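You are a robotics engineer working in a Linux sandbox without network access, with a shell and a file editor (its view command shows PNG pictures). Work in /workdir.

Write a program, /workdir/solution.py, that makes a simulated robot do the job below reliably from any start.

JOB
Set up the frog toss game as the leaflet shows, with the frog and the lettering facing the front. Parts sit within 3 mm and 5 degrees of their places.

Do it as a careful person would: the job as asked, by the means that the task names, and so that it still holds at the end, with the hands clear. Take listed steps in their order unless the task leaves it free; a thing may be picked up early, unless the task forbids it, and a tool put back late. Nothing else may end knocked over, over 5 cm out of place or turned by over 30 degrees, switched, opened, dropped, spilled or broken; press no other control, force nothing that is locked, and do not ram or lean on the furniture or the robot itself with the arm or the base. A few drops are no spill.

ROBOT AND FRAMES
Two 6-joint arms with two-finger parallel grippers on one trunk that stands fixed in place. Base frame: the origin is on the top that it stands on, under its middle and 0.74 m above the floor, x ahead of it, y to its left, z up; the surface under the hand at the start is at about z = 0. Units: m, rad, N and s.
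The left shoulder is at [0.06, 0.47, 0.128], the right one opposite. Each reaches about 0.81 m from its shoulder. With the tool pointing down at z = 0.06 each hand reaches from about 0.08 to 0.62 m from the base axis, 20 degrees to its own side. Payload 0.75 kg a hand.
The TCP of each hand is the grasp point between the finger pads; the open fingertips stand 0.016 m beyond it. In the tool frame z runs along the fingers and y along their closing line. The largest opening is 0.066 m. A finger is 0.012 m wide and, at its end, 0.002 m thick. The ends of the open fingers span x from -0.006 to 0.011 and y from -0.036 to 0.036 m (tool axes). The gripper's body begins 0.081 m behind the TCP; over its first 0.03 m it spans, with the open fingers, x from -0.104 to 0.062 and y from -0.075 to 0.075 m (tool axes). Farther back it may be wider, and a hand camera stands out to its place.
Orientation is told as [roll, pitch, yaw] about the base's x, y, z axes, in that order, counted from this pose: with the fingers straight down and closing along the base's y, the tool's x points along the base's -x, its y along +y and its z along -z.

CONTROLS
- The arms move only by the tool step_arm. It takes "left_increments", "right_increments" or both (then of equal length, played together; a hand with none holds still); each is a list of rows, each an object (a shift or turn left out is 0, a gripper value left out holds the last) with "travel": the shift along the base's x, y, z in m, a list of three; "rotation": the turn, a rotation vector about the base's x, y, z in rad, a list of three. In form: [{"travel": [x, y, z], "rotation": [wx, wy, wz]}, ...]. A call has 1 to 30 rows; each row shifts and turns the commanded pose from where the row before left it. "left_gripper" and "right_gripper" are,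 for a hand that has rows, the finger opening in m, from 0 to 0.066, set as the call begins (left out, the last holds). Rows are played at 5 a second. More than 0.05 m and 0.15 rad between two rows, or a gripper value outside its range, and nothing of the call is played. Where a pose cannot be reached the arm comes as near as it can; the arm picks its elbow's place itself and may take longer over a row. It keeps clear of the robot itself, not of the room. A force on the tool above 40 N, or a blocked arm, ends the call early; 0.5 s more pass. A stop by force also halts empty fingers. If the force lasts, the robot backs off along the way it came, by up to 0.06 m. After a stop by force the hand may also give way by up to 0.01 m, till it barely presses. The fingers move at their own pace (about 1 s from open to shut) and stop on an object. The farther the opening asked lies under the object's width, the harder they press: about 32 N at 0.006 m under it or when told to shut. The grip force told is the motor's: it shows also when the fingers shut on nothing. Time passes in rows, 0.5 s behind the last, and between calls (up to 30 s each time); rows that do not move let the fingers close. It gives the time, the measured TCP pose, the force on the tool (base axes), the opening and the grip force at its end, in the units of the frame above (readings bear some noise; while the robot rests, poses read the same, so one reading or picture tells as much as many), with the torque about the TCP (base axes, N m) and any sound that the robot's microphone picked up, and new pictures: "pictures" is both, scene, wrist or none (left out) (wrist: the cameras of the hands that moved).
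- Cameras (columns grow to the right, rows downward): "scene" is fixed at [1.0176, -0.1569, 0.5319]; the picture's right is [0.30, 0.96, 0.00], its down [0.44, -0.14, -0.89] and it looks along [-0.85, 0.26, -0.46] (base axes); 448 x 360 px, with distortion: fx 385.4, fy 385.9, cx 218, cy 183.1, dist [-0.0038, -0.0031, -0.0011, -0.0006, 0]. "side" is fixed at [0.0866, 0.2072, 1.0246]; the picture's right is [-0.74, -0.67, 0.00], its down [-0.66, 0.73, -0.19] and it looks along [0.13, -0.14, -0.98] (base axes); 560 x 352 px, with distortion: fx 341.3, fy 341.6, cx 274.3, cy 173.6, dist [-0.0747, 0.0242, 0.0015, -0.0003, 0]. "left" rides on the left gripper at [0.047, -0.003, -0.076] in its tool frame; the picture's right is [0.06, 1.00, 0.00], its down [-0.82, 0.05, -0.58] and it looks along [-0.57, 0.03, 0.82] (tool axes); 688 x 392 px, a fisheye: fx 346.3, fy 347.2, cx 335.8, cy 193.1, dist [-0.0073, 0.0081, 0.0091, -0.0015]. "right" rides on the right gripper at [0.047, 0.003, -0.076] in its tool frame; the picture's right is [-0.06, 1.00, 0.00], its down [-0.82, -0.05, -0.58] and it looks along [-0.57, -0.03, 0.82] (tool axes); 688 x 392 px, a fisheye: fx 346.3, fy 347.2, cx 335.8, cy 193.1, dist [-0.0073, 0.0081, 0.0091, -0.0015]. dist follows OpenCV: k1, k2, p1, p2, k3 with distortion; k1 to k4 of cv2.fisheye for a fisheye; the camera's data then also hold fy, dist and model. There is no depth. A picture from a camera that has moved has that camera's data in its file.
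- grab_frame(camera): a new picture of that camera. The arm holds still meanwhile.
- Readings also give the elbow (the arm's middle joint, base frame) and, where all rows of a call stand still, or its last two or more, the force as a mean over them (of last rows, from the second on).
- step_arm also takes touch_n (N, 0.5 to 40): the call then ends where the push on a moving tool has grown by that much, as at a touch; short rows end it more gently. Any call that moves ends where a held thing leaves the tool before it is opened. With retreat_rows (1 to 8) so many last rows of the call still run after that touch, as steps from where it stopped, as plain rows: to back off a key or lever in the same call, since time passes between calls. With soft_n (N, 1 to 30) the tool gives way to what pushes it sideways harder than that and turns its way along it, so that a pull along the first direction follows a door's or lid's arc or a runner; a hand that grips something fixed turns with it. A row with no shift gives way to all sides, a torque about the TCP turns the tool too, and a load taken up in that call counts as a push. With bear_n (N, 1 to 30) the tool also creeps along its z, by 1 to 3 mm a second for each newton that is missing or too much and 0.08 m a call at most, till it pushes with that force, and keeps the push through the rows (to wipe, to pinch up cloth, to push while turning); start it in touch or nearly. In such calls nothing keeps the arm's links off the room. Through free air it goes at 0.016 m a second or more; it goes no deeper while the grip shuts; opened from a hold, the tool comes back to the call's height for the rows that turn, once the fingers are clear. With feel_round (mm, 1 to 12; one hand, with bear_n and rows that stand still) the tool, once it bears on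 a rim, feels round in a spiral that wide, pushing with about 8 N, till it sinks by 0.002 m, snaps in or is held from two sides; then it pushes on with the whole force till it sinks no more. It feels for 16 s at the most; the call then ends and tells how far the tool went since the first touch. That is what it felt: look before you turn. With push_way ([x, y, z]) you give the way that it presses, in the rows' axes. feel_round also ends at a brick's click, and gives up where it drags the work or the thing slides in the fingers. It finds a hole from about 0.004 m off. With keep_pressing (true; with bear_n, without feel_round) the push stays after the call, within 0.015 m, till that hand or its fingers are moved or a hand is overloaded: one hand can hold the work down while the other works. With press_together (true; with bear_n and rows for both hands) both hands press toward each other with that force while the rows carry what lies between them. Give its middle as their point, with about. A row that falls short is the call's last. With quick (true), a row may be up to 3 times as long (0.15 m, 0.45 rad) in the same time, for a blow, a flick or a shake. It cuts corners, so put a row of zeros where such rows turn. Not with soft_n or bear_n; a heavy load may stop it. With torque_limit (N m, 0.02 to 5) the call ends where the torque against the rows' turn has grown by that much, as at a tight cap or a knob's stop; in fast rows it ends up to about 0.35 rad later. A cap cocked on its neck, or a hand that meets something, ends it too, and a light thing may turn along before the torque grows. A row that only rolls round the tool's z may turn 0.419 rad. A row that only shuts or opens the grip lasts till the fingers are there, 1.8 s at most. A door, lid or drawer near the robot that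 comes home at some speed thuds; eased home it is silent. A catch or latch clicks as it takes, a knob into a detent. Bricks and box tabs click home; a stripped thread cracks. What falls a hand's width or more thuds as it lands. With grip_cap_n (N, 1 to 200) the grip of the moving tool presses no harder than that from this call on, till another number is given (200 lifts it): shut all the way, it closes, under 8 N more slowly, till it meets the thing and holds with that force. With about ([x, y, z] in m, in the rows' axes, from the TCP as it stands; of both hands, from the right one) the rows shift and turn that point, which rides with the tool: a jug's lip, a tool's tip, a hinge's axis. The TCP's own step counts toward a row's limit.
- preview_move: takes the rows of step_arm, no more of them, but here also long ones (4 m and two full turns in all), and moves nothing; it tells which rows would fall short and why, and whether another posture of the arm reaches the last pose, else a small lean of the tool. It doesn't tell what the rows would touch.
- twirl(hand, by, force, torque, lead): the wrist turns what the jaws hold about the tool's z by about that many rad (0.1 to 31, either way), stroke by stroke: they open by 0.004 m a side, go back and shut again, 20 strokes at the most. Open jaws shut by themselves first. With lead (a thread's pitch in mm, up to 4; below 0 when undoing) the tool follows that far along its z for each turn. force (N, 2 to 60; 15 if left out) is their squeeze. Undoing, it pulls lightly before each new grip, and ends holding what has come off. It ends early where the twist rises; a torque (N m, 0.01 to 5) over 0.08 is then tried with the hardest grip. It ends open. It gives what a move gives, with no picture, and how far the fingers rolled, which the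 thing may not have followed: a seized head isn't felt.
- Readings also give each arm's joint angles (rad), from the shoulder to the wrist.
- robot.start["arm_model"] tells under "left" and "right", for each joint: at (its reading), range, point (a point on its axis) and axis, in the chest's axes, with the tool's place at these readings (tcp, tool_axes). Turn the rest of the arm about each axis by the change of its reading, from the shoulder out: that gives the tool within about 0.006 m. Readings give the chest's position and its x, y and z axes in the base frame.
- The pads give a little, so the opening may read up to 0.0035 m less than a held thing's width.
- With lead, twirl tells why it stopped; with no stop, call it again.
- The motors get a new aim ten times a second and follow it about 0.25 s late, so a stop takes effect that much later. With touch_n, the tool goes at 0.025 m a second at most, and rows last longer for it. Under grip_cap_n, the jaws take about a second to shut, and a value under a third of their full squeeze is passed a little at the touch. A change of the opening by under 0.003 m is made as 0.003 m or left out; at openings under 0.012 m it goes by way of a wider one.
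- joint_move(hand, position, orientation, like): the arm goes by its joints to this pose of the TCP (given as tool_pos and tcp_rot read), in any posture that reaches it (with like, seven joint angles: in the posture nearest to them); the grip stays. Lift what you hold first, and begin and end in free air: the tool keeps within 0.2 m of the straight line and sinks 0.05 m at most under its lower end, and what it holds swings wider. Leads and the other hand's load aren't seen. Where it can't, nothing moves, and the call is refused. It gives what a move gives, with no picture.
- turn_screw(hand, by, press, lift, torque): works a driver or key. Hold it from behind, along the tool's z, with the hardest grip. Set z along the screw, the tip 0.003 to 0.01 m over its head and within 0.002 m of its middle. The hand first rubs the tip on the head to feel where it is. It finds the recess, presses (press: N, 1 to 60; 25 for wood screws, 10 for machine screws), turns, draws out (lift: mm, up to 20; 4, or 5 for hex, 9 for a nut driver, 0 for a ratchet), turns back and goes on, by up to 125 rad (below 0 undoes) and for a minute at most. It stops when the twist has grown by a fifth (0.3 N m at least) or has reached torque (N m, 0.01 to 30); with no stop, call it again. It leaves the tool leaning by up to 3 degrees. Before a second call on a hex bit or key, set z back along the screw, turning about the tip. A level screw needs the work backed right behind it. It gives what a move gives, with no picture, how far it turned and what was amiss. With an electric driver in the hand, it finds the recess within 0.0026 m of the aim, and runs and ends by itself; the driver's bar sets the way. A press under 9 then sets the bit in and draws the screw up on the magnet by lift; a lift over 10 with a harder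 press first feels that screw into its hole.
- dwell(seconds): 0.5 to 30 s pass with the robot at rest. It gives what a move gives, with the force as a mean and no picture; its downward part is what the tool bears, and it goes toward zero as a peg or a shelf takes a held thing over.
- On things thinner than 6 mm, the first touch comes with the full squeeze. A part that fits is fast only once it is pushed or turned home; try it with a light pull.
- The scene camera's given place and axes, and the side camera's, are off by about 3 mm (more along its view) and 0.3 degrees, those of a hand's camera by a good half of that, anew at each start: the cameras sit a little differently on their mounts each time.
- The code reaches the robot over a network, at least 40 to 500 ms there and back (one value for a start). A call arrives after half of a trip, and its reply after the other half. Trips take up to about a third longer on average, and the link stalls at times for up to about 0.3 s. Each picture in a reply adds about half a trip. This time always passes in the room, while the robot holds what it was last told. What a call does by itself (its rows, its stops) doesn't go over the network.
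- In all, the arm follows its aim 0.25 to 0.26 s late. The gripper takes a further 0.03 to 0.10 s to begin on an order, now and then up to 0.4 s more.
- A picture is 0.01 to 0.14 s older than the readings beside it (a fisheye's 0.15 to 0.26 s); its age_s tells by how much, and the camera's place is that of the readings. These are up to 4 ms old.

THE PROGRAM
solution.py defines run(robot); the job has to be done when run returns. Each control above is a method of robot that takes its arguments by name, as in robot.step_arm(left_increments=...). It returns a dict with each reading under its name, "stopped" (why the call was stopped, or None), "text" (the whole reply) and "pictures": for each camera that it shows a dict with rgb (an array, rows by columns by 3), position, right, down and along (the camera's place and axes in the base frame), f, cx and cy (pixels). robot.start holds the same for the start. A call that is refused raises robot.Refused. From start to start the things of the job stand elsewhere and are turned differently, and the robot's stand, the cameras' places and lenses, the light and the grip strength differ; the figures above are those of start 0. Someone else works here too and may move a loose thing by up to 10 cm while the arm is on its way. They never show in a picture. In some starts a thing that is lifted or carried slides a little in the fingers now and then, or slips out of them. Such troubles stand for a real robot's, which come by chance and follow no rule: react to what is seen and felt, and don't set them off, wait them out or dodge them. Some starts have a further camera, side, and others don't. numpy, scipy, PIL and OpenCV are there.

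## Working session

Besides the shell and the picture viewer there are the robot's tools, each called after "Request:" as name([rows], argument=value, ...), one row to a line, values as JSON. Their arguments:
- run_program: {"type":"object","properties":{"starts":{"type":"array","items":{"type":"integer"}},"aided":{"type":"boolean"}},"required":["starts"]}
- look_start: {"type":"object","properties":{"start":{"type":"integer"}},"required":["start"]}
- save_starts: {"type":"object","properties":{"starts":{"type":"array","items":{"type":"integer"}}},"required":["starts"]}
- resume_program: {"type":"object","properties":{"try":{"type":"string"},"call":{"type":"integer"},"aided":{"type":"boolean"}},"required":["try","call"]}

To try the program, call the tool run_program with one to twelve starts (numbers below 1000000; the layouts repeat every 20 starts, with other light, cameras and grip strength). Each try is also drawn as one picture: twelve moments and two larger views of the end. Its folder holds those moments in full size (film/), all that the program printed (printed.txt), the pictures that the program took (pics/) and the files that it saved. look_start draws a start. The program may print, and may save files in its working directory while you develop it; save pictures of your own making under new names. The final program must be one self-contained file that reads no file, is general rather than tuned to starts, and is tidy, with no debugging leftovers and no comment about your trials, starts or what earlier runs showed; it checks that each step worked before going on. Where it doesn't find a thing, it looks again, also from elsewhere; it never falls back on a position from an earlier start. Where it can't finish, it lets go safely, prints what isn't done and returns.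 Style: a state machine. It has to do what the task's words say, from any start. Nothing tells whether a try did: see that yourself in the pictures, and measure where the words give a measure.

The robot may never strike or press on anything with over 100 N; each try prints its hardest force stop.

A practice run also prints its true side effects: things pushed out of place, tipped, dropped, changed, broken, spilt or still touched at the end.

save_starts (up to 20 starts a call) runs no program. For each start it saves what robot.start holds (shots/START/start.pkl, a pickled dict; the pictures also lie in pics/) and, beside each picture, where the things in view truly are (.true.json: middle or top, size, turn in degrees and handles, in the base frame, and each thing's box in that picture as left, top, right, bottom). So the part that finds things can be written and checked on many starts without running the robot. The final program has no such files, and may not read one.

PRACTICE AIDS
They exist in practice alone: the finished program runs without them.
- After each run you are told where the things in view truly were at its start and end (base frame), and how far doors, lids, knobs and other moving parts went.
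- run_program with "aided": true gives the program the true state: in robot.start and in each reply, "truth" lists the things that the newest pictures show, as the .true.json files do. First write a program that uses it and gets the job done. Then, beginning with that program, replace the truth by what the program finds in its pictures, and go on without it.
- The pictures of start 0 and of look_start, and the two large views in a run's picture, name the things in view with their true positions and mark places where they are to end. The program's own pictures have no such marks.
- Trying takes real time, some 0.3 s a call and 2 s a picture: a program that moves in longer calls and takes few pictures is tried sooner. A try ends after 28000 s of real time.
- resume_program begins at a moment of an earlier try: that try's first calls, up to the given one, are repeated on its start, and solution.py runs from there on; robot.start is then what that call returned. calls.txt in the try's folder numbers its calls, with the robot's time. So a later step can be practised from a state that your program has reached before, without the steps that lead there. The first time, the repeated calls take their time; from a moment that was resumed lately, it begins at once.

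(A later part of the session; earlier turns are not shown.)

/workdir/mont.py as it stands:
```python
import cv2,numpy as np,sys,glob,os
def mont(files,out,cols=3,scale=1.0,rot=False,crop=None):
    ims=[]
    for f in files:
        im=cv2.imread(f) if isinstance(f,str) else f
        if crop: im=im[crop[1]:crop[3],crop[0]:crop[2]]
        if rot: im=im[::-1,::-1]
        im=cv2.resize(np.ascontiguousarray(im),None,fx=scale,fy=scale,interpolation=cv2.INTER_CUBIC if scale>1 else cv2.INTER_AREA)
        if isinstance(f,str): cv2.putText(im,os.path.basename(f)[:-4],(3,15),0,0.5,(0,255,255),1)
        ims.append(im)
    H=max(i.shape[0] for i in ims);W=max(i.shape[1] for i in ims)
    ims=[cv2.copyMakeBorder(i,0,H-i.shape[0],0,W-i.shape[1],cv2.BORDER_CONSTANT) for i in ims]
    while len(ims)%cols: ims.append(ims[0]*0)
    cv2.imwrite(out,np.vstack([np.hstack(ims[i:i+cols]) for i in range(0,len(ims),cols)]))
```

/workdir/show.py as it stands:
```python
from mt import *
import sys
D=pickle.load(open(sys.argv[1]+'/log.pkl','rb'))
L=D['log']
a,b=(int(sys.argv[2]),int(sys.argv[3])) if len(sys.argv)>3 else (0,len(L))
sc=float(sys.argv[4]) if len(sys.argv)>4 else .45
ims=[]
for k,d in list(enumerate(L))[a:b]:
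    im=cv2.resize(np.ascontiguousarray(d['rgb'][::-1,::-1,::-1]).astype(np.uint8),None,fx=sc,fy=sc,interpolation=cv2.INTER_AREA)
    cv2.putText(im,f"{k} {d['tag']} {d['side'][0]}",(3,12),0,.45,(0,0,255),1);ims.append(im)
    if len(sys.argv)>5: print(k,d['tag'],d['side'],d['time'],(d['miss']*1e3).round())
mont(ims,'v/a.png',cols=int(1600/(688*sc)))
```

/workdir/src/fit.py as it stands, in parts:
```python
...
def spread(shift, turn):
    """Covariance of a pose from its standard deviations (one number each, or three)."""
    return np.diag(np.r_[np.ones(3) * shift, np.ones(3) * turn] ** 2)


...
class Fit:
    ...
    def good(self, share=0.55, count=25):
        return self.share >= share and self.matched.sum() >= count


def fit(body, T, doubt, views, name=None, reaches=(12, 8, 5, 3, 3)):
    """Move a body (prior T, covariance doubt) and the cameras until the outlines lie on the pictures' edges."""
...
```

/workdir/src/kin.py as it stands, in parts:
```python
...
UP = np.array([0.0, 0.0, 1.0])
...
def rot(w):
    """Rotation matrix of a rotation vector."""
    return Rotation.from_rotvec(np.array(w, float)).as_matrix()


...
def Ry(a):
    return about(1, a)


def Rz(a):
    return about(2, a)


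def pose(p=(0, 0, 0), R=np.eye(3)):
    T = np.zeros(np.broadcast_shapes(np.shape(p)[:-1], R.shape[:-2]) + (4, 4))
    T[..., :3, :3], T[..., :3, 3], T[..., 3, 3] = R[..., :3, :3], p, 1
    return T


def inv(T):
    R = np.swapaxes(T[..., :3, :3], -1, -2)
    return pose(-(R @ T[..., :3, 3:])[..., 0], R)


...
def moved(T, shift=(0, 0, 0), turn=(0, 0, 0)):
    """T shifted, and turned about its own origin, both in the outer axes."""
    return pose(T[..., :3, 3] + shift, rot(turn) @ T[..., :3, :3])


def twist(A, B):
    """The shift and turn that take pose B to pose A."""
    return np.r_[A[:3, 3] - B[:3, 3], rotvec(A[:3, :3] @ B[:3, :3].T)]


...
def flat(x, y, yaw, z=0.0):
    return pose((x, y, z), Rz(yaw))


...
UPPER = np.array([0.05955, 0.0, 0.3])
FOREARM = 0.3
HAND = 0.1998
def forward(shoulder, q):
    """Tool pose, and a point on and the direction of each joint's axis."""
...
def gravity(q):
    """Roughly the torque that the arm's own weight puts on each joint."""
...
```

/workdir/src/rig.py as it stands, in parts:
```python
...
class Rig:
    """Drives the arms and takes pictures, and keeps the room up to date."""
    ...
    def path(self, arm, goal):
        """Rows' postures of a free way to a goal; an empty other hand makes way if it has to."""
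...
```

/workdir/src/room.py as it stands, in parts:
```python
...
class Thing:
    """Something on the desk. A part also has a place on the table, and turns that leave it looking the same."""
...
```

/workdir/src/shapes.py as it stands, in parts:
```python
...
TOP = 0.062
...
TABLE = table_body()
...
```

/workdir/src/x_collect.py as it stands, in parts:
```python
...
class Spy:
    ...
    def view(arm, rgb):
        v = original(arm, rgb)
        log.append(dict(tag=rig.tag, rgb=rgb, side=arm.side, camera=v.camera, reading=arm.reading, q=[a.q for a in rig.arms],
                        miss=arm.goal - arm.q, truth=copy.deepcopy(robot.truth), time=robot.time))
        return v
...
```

View /workdir/v/a.png

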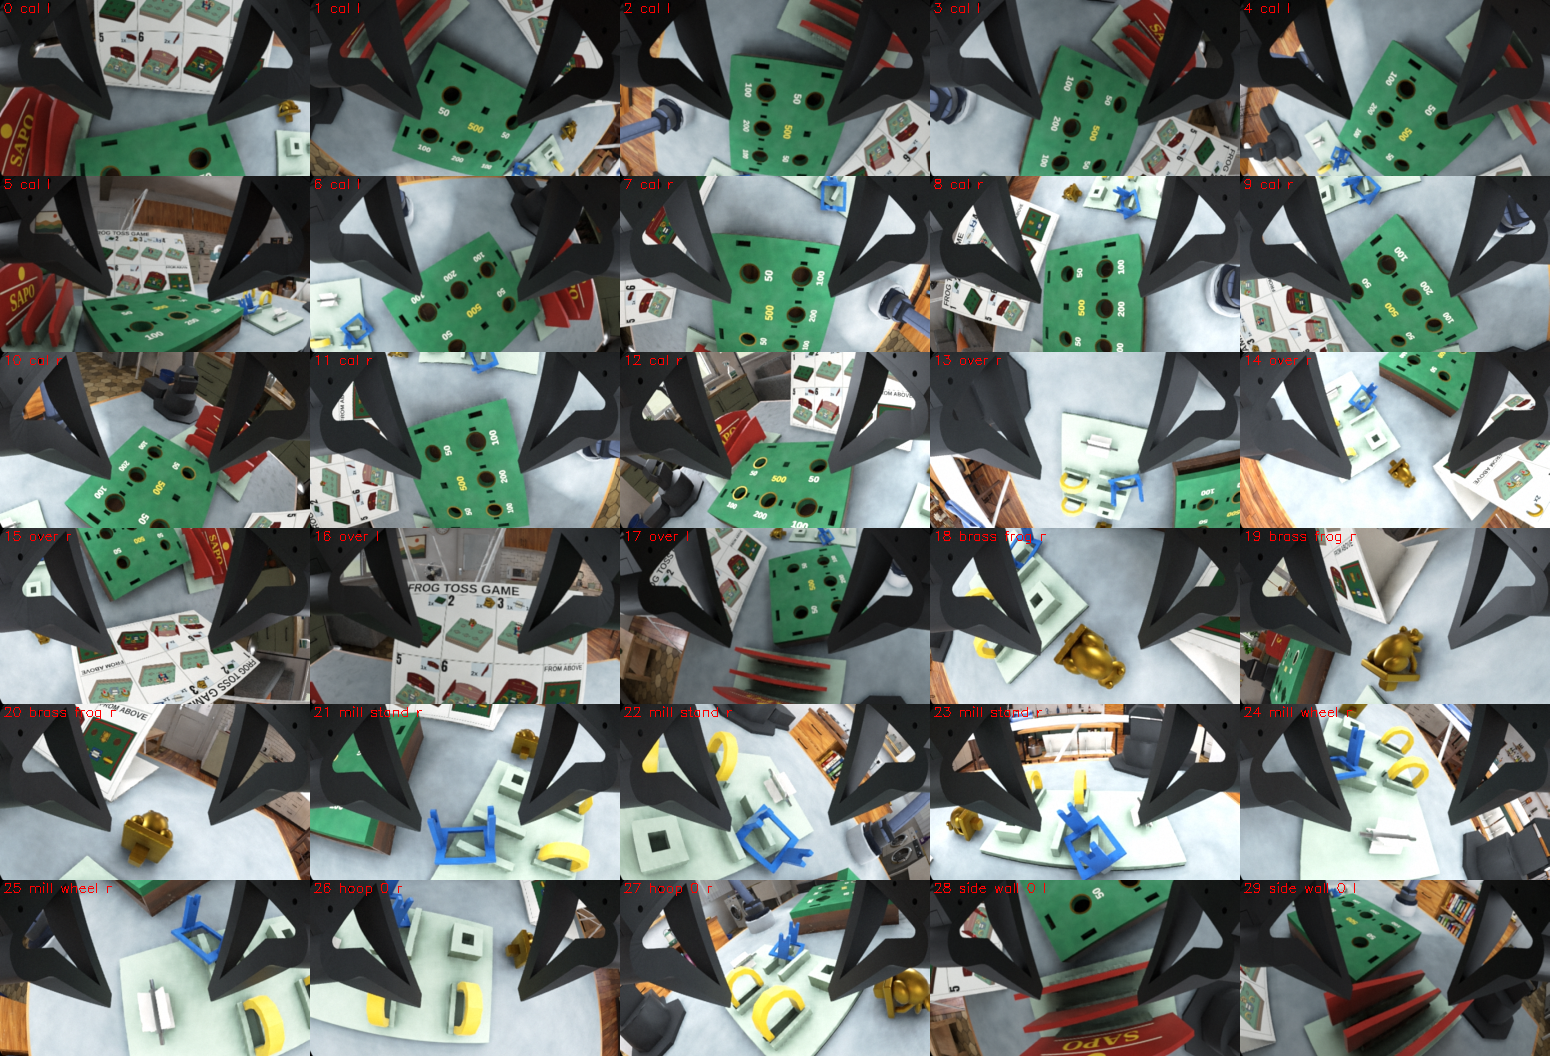

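Request:
run_program(starts=[1,2,3,4,5,6,7,8,9,10], aided=true)

```text
start 1: the program ran to its end; ended at 179 s after 38 calls; force stops 0; side effects: none; picture: runs/013_start1/film.png
truly, at the start (base frame, m): game table middle [0.329, 0.01, 0.031], turned -84.0 degrees; back wall middle [0.382, 0.314, 0.083], turned -3.0 degrees; side wall middle [0.376, 0.264, 0.062], turned -3.0 degrees; side wall middle [0.373, 0.215, 0.062], turned -3.0 degrees; brass frog middle [0.51, -0.185, 0.021], turned -149.0 degrees; hoop middle [0.44, -0.336, 0.038], turned -89.0 degrees; hoop middle [0.355, -0.337, 0.038], turned -89.0 degrees; mill stand middle [0.27, -0.197, 0.034], turned -88.0 degrees; mill wheel middle [0.259, -0.297, 0.023], turned 124.0 degrees; target board middle [0.349, -0.295, 0.015], turned -89.0 degrees; wall board middle [0.379, 0.264, 0.021], turned -93.0 degrees; frog game leaflet middle [0.65, 0.009, 0.133], turned -92.0 degrees
truly, at the end (base frame, m): game table middle [0.329, 0.01, 0.031], turned -84.0 degrees; back wall middle [0.382, 0.314, 0.083], turned -3.0 degrees; side wall middle [0.376, 0.264, 0.062], turned -3.0 degrees; side wall middle [0.373, 0.215, 0.062], turned -3.0 degrees; brass frog middle [0.51, -0.185, 0.021], turned -149.0 degrees; hoop middle [0.44, -0.336, 0.038], turned -89.0 degrees; hoop middle [0.355, -0.337, 0.038], turned -89.0 degrees; mill stand middle [0.27, -0.197, 0.034], turned -88.0 degrees; mill wheel middle [0.259, -0.297, 0.023], turned 124.0 degrees; target board middle [0.349, -0.295, 0.015], turned -89.0 degrees; wall board middle [0.379, 0.264, 0.021], turned -93.0 degrees; frog game leaflet middle [0.65, 0.009, 0.133], turned -92.0 degrees
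time 103.2 cpu 12.195848156 pictures 12 sightings 12 places 1 cost 84.6103261053691
table error [3.8 1.5 0.  0.  0.  6.5]
time 178.7 cpu 16.515911028 pictures 29

start 2: the program ran to its end; ended at 177 s after 39 calls; force stops 0; side effects: none; picture: runs/013_start2/film.png
truly, at the start (base frame, m): game table middle [0.233, 0.064, 0.031], turned 2.0 degrees; back wall middle [0.276, 0.355, 0.083], turned 3.0 degrees; side wall middle [0.276, 0.305, 0.062], turned 3.0 degrees; side wall middle [0.279, 0.255, 0.062], turned 3.0 degrees; brass frog middle [0.348, -0.093, 0.022], turned -1.0 degrees; hoop middle [0.327, -0.278, 0.038], turned -80.0 degrees; hoop middle [0.243, -0.293, 0.038], turned -80.0 degrees; mill stand middle [0.226, -0.102, 0.02], turned 161.0 degrees; mill wheel middle [0.143, -0.266, 0.023], turned 133.0 degrees; target board middle [0.231, -0.251, 0.015], turned -80.0 degrees; frog game leaflet middle [0.559, 0.141, 0.133], turned -93.0 degrees; wall board middle [0.279, 0.305, 0.021], turned -87.0 degrees
truly, at the end (base frame, m): game table middle [0.233, 0.064, 0.031], turned 2.0 degrees; back wall middle [0.276, 0.355, 0.083], turned 3.0 degrees; side wall middle [0.276, 0.305, 0.062], turned 3.0 degrees; side wall middle [0.279, 0.255, 0.062], turned 3.0 degrees; brass frog middle [0.348, -0.093, 0.022], turned -1.0 degrees; hoop middle [0.327, -0.278, 0.038], turned -80.0 degrees; hoop middle [0.243, -0.293, 0.038], turned -80.0 degrees; mill stand middle [0.226, -0.102, 0.02], turned 161.0 degrees; mill wheel middle [0.143, -0.266, 0.023], turned 133.0 degrees; target board middle [0.231, -0.251, 0.015], turned -80.0 degrees; wall board middle [0.279, 0.305, 0.021], turned -87.0 degrees; frog game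 leaflet middle [0.559, 0.141, 0.133], turned -93.0 degrees
time 97.2 cpu 12.898926513 pictures 12 sightings 12 places 1 cost 41.8651426470237
table error [ 7.5 -0.6  0.   0.   0.  14.2]
time 176.5 cpu 16.779474894 pictures 29

start 3: the program ran to its end; ended at 102 s after 22 calls; force stops 0; side effects: none; picture: runs/013_start3/film.png
truly, at the start (base frame, m): game table middle [0.33, 0.042, 0.031], turned -91.0 degrees; back wall middle [0.372, 0.364, 0.083], turned -6.0 degrees; side wall middle [0.364, 0.314, 0.062], turned -6.0 degrees; side wall middle [0.359, 0.264, 0.062], turned -6.0 degrees; brass frog middle [0.421, -0.144, 0.036], turned 175.0 degrees; hoop middle [0.411, -0.282, 0.038], turned -95.0 degrees; hoop middle [0.326, -0.274, 0.038], turned -95.0 degrees; mill stand middle [0.328, -0.189, 0.041], turned -95.0 degrees; mill wheel middle [0.235, -0.224, 0.023], turned 157.0 degrees; target board middle [0.325, -0.231, 0.015], turned -95.0 degrees; wall board middle [0.367, 0.314, 0.021], turned -96.0 degrees; frog game leaflet middle [0.659, 0.072, 0.133], turned -87.0 degrees
truly, at the end (base frame, m): game table middle [0.33, 0.042, 0.031], turned -91.0 degrees; back wall middle [0.372, 0.364, 0.083], turned -6.0 degrees; side wall middle [0.364, 0.314, 0.062], turned -6.0 degrees; side wall middle [0.359, 0.264, 0.062], turned -6.0 degrees; brass frog middle [0.421, -0.144, 0.036], turned 175.0 degrees; hoop middle [0.411, -0.282, 0.038], turned -95.0 degrees; hoop middle [0.326, -0.274, 0.038], turned -95.0 degrees; mill stand middle [0.328, -0.189, 0.041], turned -95.0 degrees; mill wheel middle [0.235, -0.224, 0.023], turned 157.0 degrees; wall board middle [0.367, 0.314, 0.021], turned -96.0 degrees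; target board middle [0.325, -0.231, 0.015], turned -95.0 degrees
time 89.6 cpu 12.107120119 pictures 12 sightings 12 places 1 cost 58.22674290662869
table error [8.1 3.5 0.  0.  0.  1.5]
Traceback (most recent call last):
  File "solution.py", line 1401, in run
    rig.go(arm, q, look=True)
    ~~~~~~^^^^^^^^^^^^^^^^^^^
  File "solution.py", line 1207, in go
    path = self.path(arm, goal)
  File "solution.py", line 1197, in path
    raise Trouble(f"no free way for the {arm.side} hand")
<run_path>.Trouble: no free way for the right hand
Traceback (most recent call last):
  File "solution.py", line 1401, in run
    rig.go(arm, q, look=True)
    ~~~~~~^^^^^^^^^^^^^^^^^^^
  File "solution.py", line 1207, in go
    path = self.path(arm, goal)
  File "solution.py", line 1197, in path
    raise Trouble(f"no free way for the {arm.side} hand")
<run_path>.Trouble: no free way for the right hand

time 101.5 cpu 14.681827123 pictures 13

start 4: the program ran to its end; ended at 170 s after 40 calls; force stops 0; side effects: none; picture: runs/013_start4/film.png
truly, at the start (base frame, m): game table middle [0.34, 0.013, 0.031], turned 93.0 degrees; back wall middle [0.37, 0.31, 0.083], turned 0.0 degrees; side wall middle [0.367, 0.26, 0.062], turned 0.0 degrees; side wall middle [0.367, 0.21, 0.062], turned 0.0 degrees; brass frog middle [0.532, -0.252, 0.021], turned 139.0 degrees; hoop middle [0.443, -0.326, 0.038], turned -89.0 degrees; hoop middle [0.358, -0.328, 0.038], turned -89.0 degrees; mill stand middle [0.376, -0.16, 0.02], turned -177.0 degrees; mill wheel middle [0.263, -0.287, 0.023], turned 118.0 degrees; target board middle [0.353, -0.285, 0.015], turned -89.0 degrees; wall board middle [0.37, 0.26, 0.021], turned -90.0 degrees; frog game leaflet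 middle [0.658, 0.015, 0.133], turned -87.0 degrees
truly, at the end (base frame, m): game table middle [0.34, 0.013, 0.031], turned 93.0 degrees; back wall middle [0.37, 0.31, 0.083], turned 0.0 degrees; side wall middle [0.367, 0.26, 0.062], turned 0.0 degrees; side wall middle [0.367, 0.21, 0.062], turned 0.0 degrees; brass frog middle [0.532, -0.252, 0.021], turned 139.0 degrees; hoop middle [0.443, -0.326, 0.038], turned -89.0 degrees; hoop middle [0.358, -0.328, 0.038], turned -89.0 degrees; mill stand middle [0.376, -0.16, 0.02], turned -177.0 degrees; mill wheel middle [0.263, -0.287, 0.023], turned 118.0 degrees; target board middle [0.353, -0.285, 0.015], turned -89.0 degrees; wall board middle [0.37, 0.26, 0.021], turned -90.0 degrees; frog game leaflet middle [0.658, 0.015, 0.133], turned -87.0 degrees
time 100.0 cpu 12.400338755 pictures 12 sightings 12 places 1 cost 34.49418782798434
table error [-1.6  1.   0.   0.   0.   5.9]
time 169.6 cpu 16.204043645 pictures 29

start 5: the program ran to its end; ended at 159 s after 38 calls; force stops 0; side effects: none; picture: runs/013_start5/film.png
truly, at the start (base frame, m): game table middle [0.358, 0.109, 0.031], turned -89.0 degrees; back wall middle [0.371, 0.411, 0.083], turned 5.0 degrees; side wall middle [0.372, 0.361, 0.062], turned 5.0 degrees; side wall middle [0.377, 0.311, 0.062], turned 5.0 degrees; brass frog middle [0.508, -0.093, 0.021], turned -152.0 degrees; hoop middle [0.454, -0.263, 0.038], turned -94.0 degrees; hoop middle [0.37, -0.257, 0.038], turned -94.0 degrees; mill stand middle [0.371, -0.172, 0.041], turned -94.0 degrees; mill wheel middle [0.278, -0.207, 0.023], turned 161.0 degrees; target board middle [0.368, -0.214, 0.015], turned -94.0 degrees; wall board middle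 [0.375, 0.361, 0.021], turned -85.0 degrees; frog game leaflet middle [0.665, 0.11, 0.133], turned -93.0 degrees
truly, at the end (base frame, m): game table middle [0.358, 0.109, 0.031], turned -89.0 degrees; back wall middle [0.371, 0.411, 0.083], turned 5.0 degrees; side wall middle [0.372, 0.361, 0.062], turned 5.0 degrees; side wall middle [0.377, 0.311, 0.062], turned 5.0 degrees; brass frog middle [0.508, -0.093, 0.021], turned -152.0 degrees; hoop middle [0.454, -0.263, 0.038], turned -94.0 degrees; hoop middle [0.37, -0.257, 0.038], turned -94.0 degrees; mill stand middle [0.371, -0.172, 0.041], turned -94.0 degrees; mill wheel middle [0.278, -0.207, 0.023], turned 161.0 degrees; target board middle [0.368, -0.214, 0.015], turned -94.0 degrees; wall board middle [0.375, 0.361, 0.021], turned -85.0 degrees; frog game leaflet middle [0.665, 0.11, 0.133], turned -93.0 degrees
time 95.0 cpu 12.973445983 pictures 13 sightings 12 places 1 cost 63.85516617554198
table error [ 1.7 -1.9  0.   0.   0.   2.2]
time 158.9 cpu 16.940551213 pictures 30

start 6: the program ran to its end; ended at 163 s after 37 calls; force stops 0; side effects: none; picture: runs/013_start6/film.png
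truly, at the start (base frame, m): game table middle [0.249, 0.065, 0.031], turned -3.0 degrees; back wall middle [0.28, 0.36, 0.083], turned 6.0 degrees; side wall middle [0.282, 0.31, 0.062], turned 6.0 degrees; side wall middle [0.287, 0.26, 0.062], turned 6.0 degrees; brass frog middle [0.329, -0.198, 0.047], turned -86.0 degrees; hoop middle [0.338, -0.283, 0.038], turned -86.0 degrees; hoop middle [0.253, -0.289, 0.038], turned -86.0 degrees; mill stand middle [0.166, -0.135, 0.034], turned -80.0 degrees; mill wheel middle [0.155, -0.254, 0.023], turned -128.0 degrees; target board middle [0.245, -0.247, 0.015], turned -86.0 degrees; frog game leaflet middle [0.559, 0.08, 0.133], turned -87.0 degrees; wall board middle [0.285, 0.31, 0.021], turned -84.0 degrees
truly, at the end (base frame, m): game table middle [0.249, 0.065, 0.031], turned -3.0 degrees; back wall middle [0.28, 0.36, 0.083], turned 6.0 degrees; side wall middle [0.282, 0.31, 0.062], turned 6.0 degrees; side wall middle [0.287, 0.26, 0.062], turned 6.0 degrees; brass frog middle [0.329, -0.198, 0.047], turned -86.0 degrees; hoop middle [0.338, -0.283, 0.038], turned -86.0 degrees; hoop middle [0.253, -0.289, 0.038], turned -86.0 degrees; mill stand middle [0.166, -0.135, 0.034], turned -80.0 degrees; mill wheel middle [0.155, -0.254, 0.023], turned -128.0 degrees; target board middle [0.245, -0.247, 0.015], turned -86.0 degrees; wall board middle [0.285, 0.31, 0.021], turned -84.0 degrees; frog game leaflet middle [0.559, 0.08, 0.133], turned -87.0 degrees
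time 91.0 cpu 12.157005364 pictures 12 sightings 12 places 1 cost 49.392777960955556
table error [-3.6  2.4  0.   0.   0.   3.5]
time 163.2 cpu 15.92547602 pictures 29

start 7: the program ran to its end; ended at 178 s after 37 calls; force stops 0; side effects: none; picture: runs/013_start7/film.png
truly, at the start (base frame, m): game table middle [0.32, 0.088, 0.031], turned 173.0 degrees; back wall middle [0.366, 0.395, 0.083], turned 12.0 degrees; side wall middle [0.374, 0.346, 0.062], turned 12.0 degrees; side wall middle [0.384, 0.297, 0.062], turned 12.0 degrees; brass frog middle [0.471, -0.073, 0.021], turned 82.0 degrees; hoop middle [0.42, -0.244, 0.038], turned -96.0 degrees; hoop middle [0.336, -0.234, 0.038], turned -96.0 degrees; mill stand middle [0.331, -0.123, 0.036], turned -88.0 degrees; mill wheel middle [0.246, -0.182, 0.023], turned 129.0 degrees; target board middle [0.335, -0.191, 0.015], turned -96.0 degrees; wall board middle [0.377, 0.347, 0.021], turned -78.0 degrees; frog game leaflet middle [0.656, 0.052, 0.133], turned -91.0 degrees
truly, at the end (base frame, m): game table middle [0.32, 0.088, 0.031], turned 173.0 degrees; back wall middle [0.366, 0.395, 0.083], turned 12.0 degrees; side wall middle [0.374, 0.346, 0.062], turned 12.0 degrees; side wall middle [0.384, 0.297, 0.062], turned 12.0 degrees; brass frog middle [0.471, -0.073, 0.021], turned 82.0 degrees; hoop middle [0.42, -0.244, 0.038], turned -96.0 degrees; hoop middle [0.336, -0.234, 0.038], turned -96.0 degrees; mill stand middle [0.331, -0.123, 0.036], turned -88.0 degrees; mill wheel middle [0.281, -0.222, 0.023], turned 143.0 degrees; target board middle [0.335, -0.191, 0.015], turned -96.0 degrees; wall board middle [0.377, 0.347, 0.021], turned -78.0 degrees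; frog game leaflet middle [0.656, 0.052, 0.133], turned -91.0 degrees
time 95.5 cpu 12.096359046 pictures 12 sightings 12 places 1 cost 42.73086010789851
table error [2.8 3.6 0.  0.  0.  8.9]
time 177.6 cpu 16.372853826 pictures 29

start 8: the program ran to its end; ended at 169 s after 35 calls; force stops 0; side effects: none; picture: runs/013_start8/film.png
truly, at the start (base frame, m): game table middle [0.327, 0.121, 0.031], turned -90.0 degrees; back wall middle [0.361, 0.412, 0.083], turned 3.0 degrees; side wall middle [0.36, 0.362, 0.062], turned 3.0 degrees; side wall middle [0.363, 0.312, 0.062], turned 3.0 degrees; brass frog middle [0.448, -0.187, 0.047], turned -102.0 degrees; hoop middle [0.432, -0.27, 0.038], turned -102.0 degrees; hoop middle [0.349, -0.253, 0.038], turned -102.0 degrees; mill stand middle [0.342, -0.086, 0.028], turned 147.0 degrees; mill wheel middle [0.265, -0.192, 0.023], turned -149.0 degrees; target board middle [0.353, -0.21, 0.015], turned -102.0 degrees; wall board middle [0.363, 0.362, 0.021], turned -87.0 degrees; frog game leaflet middle [0.652, 0.121, 0.133], turned -84.0 degrees
truly, at the end (base frame, m): game table middle [0.327, 0.121, 0.031], turned -90.0 degrees; back wall middle [0.361, 0.412, 0.083], turned 3.0 degrees; side wall middle [0.36, 0.362, 0.062], turned 3.0 degrees; side wall middle [0.363, 0.312, 0.062], turned 3.0 degrees; brass frog middle [0.448, -0.187, 0.047], turned -102.0 degrees; hoop middle [0.432, -0.27, 0.038], turned -102.0 degrees; hoop middle [0.349, -0.253, 0.038], turned -102.0 degrees; mill stand middle [0.342, -0.086, 0.028], turned 147.0 degrees; mill wheel middle [0.265, -0.192, 0.023], turned -149.0 degrees; target board middle [0.353, -0.21, 0.015], turned -102.0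 degrees; wall board middle [0.363, 0.362, 0.021], turned -87.0 degrees; frog game leaflet middle [0.652, 0.121, 0.133], turned -84.0 degrees
time 79.2 cpu 12.727282342 pictures 12 sightings 12 places 1 cost 53.915611570020026
table error [-1.3  3.   0.   0.   0.   5.3]
time 168.6 cpu 17.079504193 pictures 29

start 9: the program ran to its end; ended at 92 s after 20 calls; force stops 0; side effects: none; picture: runs/013_start9/film.png
truly, at the start (base frame, m): game table middle [0.207, 0.049, 0.031], turned -80.0 degrees; back wall middle [0.274, 0.352, 0.083], turned -1.0 degrees; side wall middle [0.27, 0.302, 0.062], turned -1.0 degrees; side wall middle [0.269, 0.252, 0.062], turned -1.0 degrees; brass frog middle [0.352, -0.227, 0.047], turned -93.0 degrees; hoop middle [0.349, -0.312, 0.038], turned -93.0 degrees; hoop middle [0.264, -0.307, 0.038], turned -93.0 degrees; mill stand middle [0.264, -0.222, 0.041], turned -93.0 degrees; mill wheel middle [0.172, -0.258, 0.023], turned -137.0 degrees; target board middle [0.262, -0.264, 0.015], turned -93.0 degrees; frog game leaflet middle [0.574, 0.001, 0.133], turned -89.0 degrees; wall board middle [0.273, 0.302, 0.021], turned -91.0 degrees
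truly, at the end (base frame, m): game table middle [0.207, 0.049, 0.031], turned -80.0 degrees; back wall middle [0.274, 0.352, 0.083], turned -1.0 degrees; side wall middle [0.27, 0.302, 0.062], turned -1.0 degrees; side wall middle [0.269, 0.252, 0.062], turned -1.0 degrees; brass frog middle [0.352, -0.227, 0.047], turned -93.0 degrees; hoop middle [0.349, -0.312, 0.038], turned -93.0 degrees; hoop middle [0.264, -0.307, 0.038], turned -93.0 degrees; mill stand middle [0.264, -0.222, 0.041], turned -93.0 degrees; mill wheel middle [0.172, -0.258, 0.023], turned -137.0 degrees; wall board middle [0.273, 0.302, 0.021], turned -91.0 degrees; target board middle [0.262, -0.264, 0.015], turned -93.0 degrees
time 88.5 cpu 13.473583645 pictures 12 sightings 12 places 1 cost 48.1956212418076
table error [0.4 3.6 0.  0.  0.  9.9]
Traceback (most recent call last):
  File "solution.py", line 1401, in run
    rig.go(arm, q, look=True)
    ~~~~~~^^^^^^^^^^^^^^^^^^^
  File "solution.py", line 1207, in go
    path = self.path(arm, goal)
  File "solution.py", line 1197, in path
    raise Trouble(f"no free way for the {arm.side} hand")
<run_path>.Trouble: no free way for the right hand
Traceback (most recent call last):
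  File "solution.py", line 1401, in run
    rig.go(arm, q, look=True)
    ~~~~~~^^^^^^^^^^^^^^^^^^^
  File "solution.py", line 1207, in go
    path = self.path(arm, goal)
  File "solution.py", line 1197, in path
    raise Trouble(f"no free way for the {arm.side} hand")
<run_path>.Trouble: no free way for the right hand

time 91.8 cpu 14.974458547 pictures 12

start 10: the program ran to its end; ended at 101 s after 22 calls; force stops 0; side effects: none; picture: runs/013_start10/film.png
truly, at the start (base frame, m): game table middle [0.35, 0.048, 0.031], turned -85.0 degrees; back wall middle [0.311, 0.349, 0.083], turned -2.0 degrees; side wall middle [0.307, 0.299, 0.062], turned -2.0 degrees; side wall middle [0.305, 0.249, 0.062], turned -2.0 degrees; brass frog middle [0.443, -0.155, 0.036], turned -94.0 degrees; hoop middle [0.405, -0.296, 0.038], turned -88.0 degrees; hoop middle [0.32, -0.299, 0.038], turned -88.0 degrees; mill stand middle [0.267, -0.129, 0.02], turned -1.0 degrees; mill wheel middle [0.224, -0.26, 0.023], turned 120.0 degrees; target board middle [0.313, -0.256, 0.015], turned -88.0 degrees; wall board middle [0.31, 0.299, 0.021], turned -92.0 degrees; frog game leaflet middle [0.613, 0.032, 0.133], turned -90.0 degrees
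truly, at the end (base frame, m): game table middle [0.35, 0.048, 0.031], turned -85.0 degrees; back wall middle [0.311, 0.349, 0.083], turned -2.0 degrees; side wall middle [0.307, 0.299, 0.062], turned -2.0 degrees; side wall middle [0.305, 0.249, 0.062], turned -2.0 degrees; brass frog middle [0.443, -0.155, 0.036], turned -94.0 degrees; hoop middle [0.405, -0.296, 0.038], turned -88.0 degrees; hoop middle [0.32, -0.299, 0.038], turned -88.0 degrees; mill stand middle [0.267, -0.129, 0.02], turned -1.0 degrees; mill wheel middle [0.224, -0.26, 0.023], turned 120.0 degrees; wall board middle [0.31, 0.299, 0.021], turned -92.0 degrees; target board middle [0.313, -0.256, 0.015], turned -88.0 degrees
time 92.2 cpu 12.38653189 pictures 12 sightings 12 places 1 cost 79.56126037394438
table error [-0.8 -1.4  0.   0.   0.  -2.7]
Traceback (most recent call last):
  File "solution.py", line 1401, in run
    rig.go(arm, q, look=True)
    ~~~~~~^^^^^^^^^^^^^^^^^^^
  File "solution.py", line 1207, in go
    path = self.path(arm, goal)
  File "solution.py", line 1197, in path
    raise Trouble(f"no free way for the {arm.side} hand")
<run_path>.Trouble: no free way for the right hand
Traceback (most recent call last):
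  File "solution.py", line 1401, in run
    rig.go(arm, q, look=True)
    ~~~~~~^^^^^^^^^^^^^^^^^^^
  File "solution.py", line 1207, in go
    path = self.path(arm, goal)
  File "solution.py", line 1197, in path
    raise Trouble(f"no free way for the {arm.side} hand")
<run_path>.Trouble: no free way for the right hand

time 100.6 cpu 14.219468173 pictures 13
```

```bash
cd /workdir; ls runs | tail -12
```

```text
011_start0
012_start0
013_start1
013_start10
013_start2
013_start3
013_start4
013_start5
013_start6
013_start7
013_start8
013_start9
```

```bash
cd /workdir
cat > off.py <<'EOF'
from mt import *
class Fake:
    Refused=Exception
    def __init__(s,start): s.start=start
def run_dir(s):
    return sorted(d for d in glob.glob(f'runs/0*_start{s}') if int(d[5:8])>=12 and int(d[5:8])<=16 and os.path.exists(d+'/log.pkl'))[-1]
def load(s,things=None):
    D=pickle.load(open(run_dir(s)+'/log.pkl','rb'))
    rig=Rig(Fake(D['start']),things or [Thing('game table',TABLE)])
    for a,o,m in zip(rig.arms,D['offset'],D['mount']): a.offset,a.mount=o,m
    rig.room.things['game table'].T=D['table']
    return D,rig
def view_of(rig,d):
    for a,q in zip(rig.arms,d['q']): a.reading=q-a.offset;a.goal=q
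    arm=rig.arms[d['side']=='right'];arm.reading=d['reading']
    return rig.view(arm,d['rgb'])
EOF
cat > c1.py <<'EOF'
from off import *
out={}
for s in range(11):
    D,rig=load(s);S=[]
    for d in D['log']:
        if d['tag']!='cal': continue
        v=view_of(rig,d);v.room=v.robot;v.doubt=spread(.01,.03)
        F=fit(TABLE,D['table'],spread(1e-5,1e-5),[v],reaches=(8,5,3,3))
        if F.good(.8,100): S.append((d['side'],d['reading'],inv(F.T)@F.cameras[0],F.covariance[6:,6:]))
    t=D['log'][-1]['truth']['game table'][0]
    out[s]=dict(S=S,mount=D['mount'],offset=D['offset'],table=D['table'],truth=t)
    print(s,t['centre'],t['yaw'],(np.array(D['offset'])*1e3).round().ravel(),np.sqrt(np.diag(np.mean([x[3] for x in S],0)))*1e3)
pickle.dump(out,open('v/sight.pkl','wb'))
EOF
python c1.py
```

```text
0 [0.277, 0.105, 0.031] -74.0 [ -2.  -4.   8.  31.  31. -28.  44.  11. -13. -83. -10. -14.] [1.11 0.98 0.76 3.32 3.79 1.5 ]
1 [0.329, 0.01, 0.031] -84.0 [ -5.   7.  -1.  34.  -8. -45.  28.  14. -11. -66. -23. -18.] [1.07 0.87 0.7  2.79 3.57 1.56]
2 [0.233, 0.064, 0.031] 2.0 [ 18.  -4.   1. -35. -23. -18.   4.  -0.   7.  -9. -44.  -8.] [1.12 0.93 0.77 3.31 3.81 1.6 ]
3 [0.33, 0.042, 0.031] -91.0 [-22.   6.  -1.  78. -31.  -5. -27.  -6.   2.  78. -34.  15.] [0.98 0.86 0.75 2.77 3.33 1.6 ]
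4 [0.34, 0.013, 0.031] 93.0 [ 12.  -1.  -1. -15.  31.  22.  16.   1.  -3. -29.  -6.  -7.] [1.04 0.9  0.78 2.9  3.55 1.55]
5 [0.358, 0.109, 0.031] -89.0 [ 16.  -5.   8. -44. -12. -23. -16.  -7.  14.  27.   3.  34.] [0.96 0.93 0.79 3.11 3.23 1.59]
6 [0.249, 0.065, 0.031] -3.0 [-14.  -1.   7.  59.  23. -13.  28.   4.  -4. -55. -12. -76.] [1.13 0.99 0.73 3.34 3.72 1.53]
7 [0.32, 0.088, 0.031] 173.0 [ -1.  -1.   3.  29.  -1.   1.  14.  -4.  -1. -10. -46.  54.] [0.98 1.07 0.77 3.58 3.17 1.45]
8 [0.327, 0.121, 0.031] -90.0 [ -5.   6.  -2.  38.  18.   6.  38.  10.  -7. -79. -27.  -5.] [1.04 0.84 0.73 2.7  3.49 1.56]
9 [0.207, 0.049, 0.031] -80.0 [ 15.  -5.   6.   6.  26. -22.  -8.  -8.   5.  58. -32.  35.] [1.2  0.89 0.73 2.89 4.06 1.51]
10 [0.35, 0.048, 0.031] -85.0 [ -1.  -4.  -4. -18.  -4.  -6. -18.  -7.  -0.  25.  30.  15.] [1.08 0.9  0.74 2.94 3.62 1.52]
```

```bash
cd /workdir && cat > c2.py <<'EOF'
from off import *
O=pickle.load(open('v/sight.pkl','rb'))
def solve(o,fix,extra=False,noise=(.0005,.002),q0=None,sig=None):
    t=o['truth'];G=np.r_[t['centre'][:2],np.radians(t['yaw'])]
    W=[np.linalg.cholesky(np.linalg.inv(C+spread(*noise))).T for *_,C in o['S']]
    scale=np.tile(np.r_[np.full(6,.04),np.full(3,.0003),np.full(3,.003)],2)
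    def res(x):
        c=(x[:24]*scale).reshape(2,12);p=G+x[24:27]/100;r=[x[:24]]
        for (h,q,cam,_),w in zip(o['S'],W):
            k=int(h=='right');qq=q+c[k,:6]
            if extra is not False: qq=qq+extra*gravity(q)/1000
            r.append(w@twist(forward(SH[h],qq)[0]@pose(c[k,6:9],rot(c[k,9:]))@o['mount'][k],flat(*p,TOP)@cam))
        if fix: r.append(x[24:27]/100/[.0004,.0004,.005])
        if sig:
            for k,h in enumerate(('left','right')): r.append((forward(SH[h],q0[k]+c[k,:6])[0]-forward(SH[h],q0[k])[0])[:3,3]/sig)
        return np.concatenate(r)
    r=least_squares(res,np.zeros(27),method='lm');C=np.linalg.inv(r.jac.T@r.jac)
    return 2*r.cost,r.x[24:]*10,np.sqrt(np.diag(C))[24:]*10,(r.x[:24]*scale).reshape(2,12)
if __name__=='__main__':
  for s,o in O.items():
    D,rig=load(s);q0=[a.reading for a in rig.arms]
    a=solve(o,0);b=solve(o,1)
    tw=[twist(forward(SH[h],q0[k]+b[3][k,:6])[0],forward(SH[h],q0[k])[0])*1e3 for k,h in enumerate(('left','right'))]
    print(s,round(a[0]),a[1].round(1),a[2].round(1),'fixed',round(b[0]),tw[0].round(),tw[1].round())
EOF
python c2.py
```

```text
0 29 [-5.2  2.8 19.9] [0.8 0.6 1.9] fixed 123 [ 2.  9. -1. 46. -6. 31.] [  3.   5.   0. -40. -73.  46.]
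1 70 [3.7 1.7 6.8] [0.7 0.5 1.7] fixed 99 [  2.  -1.  -3.  18. -28.  48.] [  6.   4.  -1. -28. -64.  36.]
2 28 [ 7.5 -0.6 14.2] [0.7 0.5 1.6] fixed 136 [ -0.  -5.   2. -37.  12.  14.] [  3.   6.  -2.  15. -36.   9.]
3 45 [8.1 3.3 1.3] [0.7 0.6 1.7] fixed 157 [  3.  -6.  -2.  24. -78.  -7.] [ -4.   7.   2.  81.  22. -39.]
4 25 [-1.6  1.   5.8] [0.7 0.6 1.7] fixed 32 [ -1.   6.   1.  14.  30. -15.] [  2.   1.   0. -18. -24.  19.]
5 46 [ 1.5 -1.6  3. ] [0.6 0.5 1.6] fixed 58 [ -2.  -1.  -0. -34.  28.  33.] [ -2.  -3.  -1.   8.  26. -47.]
6 39 [-3.5  2.3  3.3] [0.7 0.5 1.6] fixed 84 [  2.   7.  -1.  54. -29.  19.] [  4.   2.   0. -26. -48. 102.]
7 27 [2.6 3.8 8.4] [0.7 0.5 1.9] fixed 65 [  2.   2.  -0.  20. -23.  -4.] [ -0.   8.   3.  33. -38. -45.]
8 42 [-1.5  3.1  5.3] [0.7 0.6 1.9] fixed 74 [  3.   4.  -2.  39. -17.  -8.] [  5.   5.  -1. -30. -77.  35.]
9 32 [ 0.3  3.7 10. ] [0.7 0.4 1.5] fixed 76 [ 4.  8.  0. 26.  6. 38.] [ -3.   9.   2.  66.  10. -42.]
10 62 [-0.7 -1.3 -3. ] [0.7 0.6 1.7] fixed 67 [ -2.  -2.   3. -20.   7.   2.] [ -2.  -6.   3.  -2.  33. -27.]
```

```bash
cd /workdir && cat > c3.py <<'EOF'
from off import *
O=pickle.load(open('v/sight.pkl','rb'))
def model(h,q,mount,p):
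    G=gravity(q)
    qq=q+p['off']+p['gain']*(q-[0,0,1.3,0,1.5,0])+p['grav']*G+p['sg']*np.tanh(G/.1)+p['s2']*np.sin(2*q)+p['c2']*np.cos(2*q)+p['c1']*np.cos(q)
    T=pose(SH[h]+p['base'],rot(p['tilt']))
    T=T@pose(R=Rz(qq[0]))@pose(p['l0'],rot(p['a0']))@pose(R=Ry(qq[1]))@pose(UPPER+p['l1'],rot(p['a1']))@pose(R=Ry(qq[2]))@pose(FOREARM*UP+p['l2'],rot(p['a2']))@pose(R=Rz(qq[3]))@pose(p['l3'],rot(p['a3']))@pose(R=Ry(qq[4]))@pose(p['l4'],rot(p['a4']))@pose(HAND*UP,Rz(qq[5]))
    return T@pose(p['tool'],rot(p['toolr']))@mount
N=dict(off=6,gain=6,grav=6,sg=6,s2=6,c2=6,c1=6,base=3,tilt=3,l0=3,l1=3,l2=3,l3=3,l4=3,a0=3,a1=3,a2=3,a3=3,a4=3,tool=3,toolr=3)
lin=[]
for s,o in O.items():
    t=o['truth'];G=flat(*t['centre'][:2],np.radians(t['yaw']),TOP);Js={k:[[],[]] for k in N};R=[];Cs=[];JT=[]
    for h,q,cam,C in o['S']:
        k=int(h=='right');p={n:np.zeros(d) for n,d in N.items()};p['off']=o['offset'][k].copy()
        T=model(h,q,o['mount'][k],p)
        for n,d in N.items():
            J=np.array([twist(model(h,q,o['mount'][k],{**p,n:p[n]+1e-5*e}),T)/1e-5 for e in np.eye(d)]).T
            Js[n][k].append(J);Js[n][1-k].append(0*J)
        R.append(twist(G@cam,T)+Js['off'][k][-1]@p['off']);Cs.append(C)
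        JT.append(np.array([twist(moved(G,e[:3]*1e-5,e[3:]*1e-5)@cam,G@cam)/1e-5 for e in np.eye(6)]).T)
    lin.append((np.concatenate(R),{n:[np.vstack(j) for j in Js[n]] for n in N},Cs,np.vstack(JT)))
from scipy.linalg import block_diag
def nll(sig):
    tot=0
    for r,J,Cs,JT in lin:
        K=block_diag(*[C*sig['pix']**2+spread(sig['n1'],sig['n2']) for C in Cs])+JT@np.diag(np.array([.0003,.0003,.0002,1e-4,1e-4,.005])**2)@JT.T
        for n in N:
            if n in sig:
                for j in J[n]: K=K+j@j.T*sig[n]**2
        if 'world' in sig: K=K+JT@np.diag(np.array([1,1,0,0,0,0])**2)@JT.T*sig['world']**2
        if 'worldr' in sig: K=K+JT@np.diag(np.array([0,0,0,0,0,1])**2)@JT.T*sig['worldr']**2
        tot+=r@np.linalg.solve(K,r)+np.linalg.slogdet(K)[1]
    return tot
from scipy.optimize import minimize
def opt(sig):
    ks=list(sig);r=minimize(lambda x:nll(dict(zip(ks,np.exp(x)))),np.log([sig[k] for k in ks]),method='L-BFGS-B',options=dict(maxiter=25))
    return r.fun,dict(zip(ks,np.exp(r.x)))
base=dict(pix=.5,n1=.0005,n2=.002,off=.03,tool=.0005,toolr=.003)
f0,base=opt(base);print(round(f0),{k:round(v*1e3,2) for k,v in base.items()})
for it in range(4):
    res=[]
    for n in list(N)+['world','worldr']:
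        if n in base: continue
        res.append((min((nll({**base,n:v}),v) for v in (.001,.003,.008,.02)),n))
    res.sort();print([(n,round(f-f0),v) for (f,v),n in res[:8]])
    f0,base=opt({**base,res[0][1]:res[0][0][1]});print(round(f0),{k:round(float(v)*1e3,2) for k,v in base.items()})
EOF
OMP_NUM_THREADS=1 python c3.py
```

```text
-8389 {'pix': np.float64(1177.19), 'n1': np.float64(0.86), 'n2': np.float64(0.01), 'off': np.float64(26.75), 'tool': np.float64(0.65), 'toolr': np.float64(1.34)}
[('base', -327, 0.003), ('world', -305, 0.003), ('l3', -121, 0.001), ('l0', -111, 0.003), ('tilt', -111, 0.008), ('l2', -99, 0.001), ('l1', -62, 0.001), ('l4', -61, 0.001)]
-9009 {'pix': 873.3, 'n1': 0.33, 'n2': 0.01, 'off': 25.99, 'tool': 0.42, 'toolr': 0.24, 'base': 3.15}
[('tilt', -123, 0.003), ('l4', -46, 0.001), ('l3', -32, 0.001), ('a4', -14, 0.001), ('a3', -12, 0.001), ('world', -5, 0.003), ('a1', -4, 0.001), ('worldr', 0, 0.003)]
-9194 {'pix': 614.93, 'n1': 0.29, 'n2': 0.01, 'off': 25.97, 'tool': 0.43, 'toolr': 0.77, 'base': 2.88, 'tilt': 4.37}
[('a4', -38, 0.001), ('a3', -21, 0.001), ('a1', -17, 0.001), ('world', -5, 0.003), ('worldr', 0, 0.003), ('c2', 2, 0.001), ('a0', 7, 0.001), ('a2', 9, 0.001)]
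-9245 {'pix': 537.09, 'n1': 0.27, 'n2': 0.01, 'off': 26.02, 'tool': 0.45, 'toolr': 0.97, 'base': 2.91, 'tilt': 4.5, 'a4': 1.52}
[('a3', -7, 0.001), ('world', -5, 0.003), ('worldr', 0, 0.003), ('a1', 5, 0.001), ('a0', 6, 0.001), ('c2', 7, 0.001), ('a2', 10, 0.001), ('sg', 12, 0.001)]
-9254 {'pix': 538.82, 'n1': 0.25, 'n2': 0.01, 'off': 26.03, 'tool': 0.45, 'toolr': 0.97, 'base': 2.9, 'tilt': 4.49, 'a4': 1.39, 'a3': 0.81}
```

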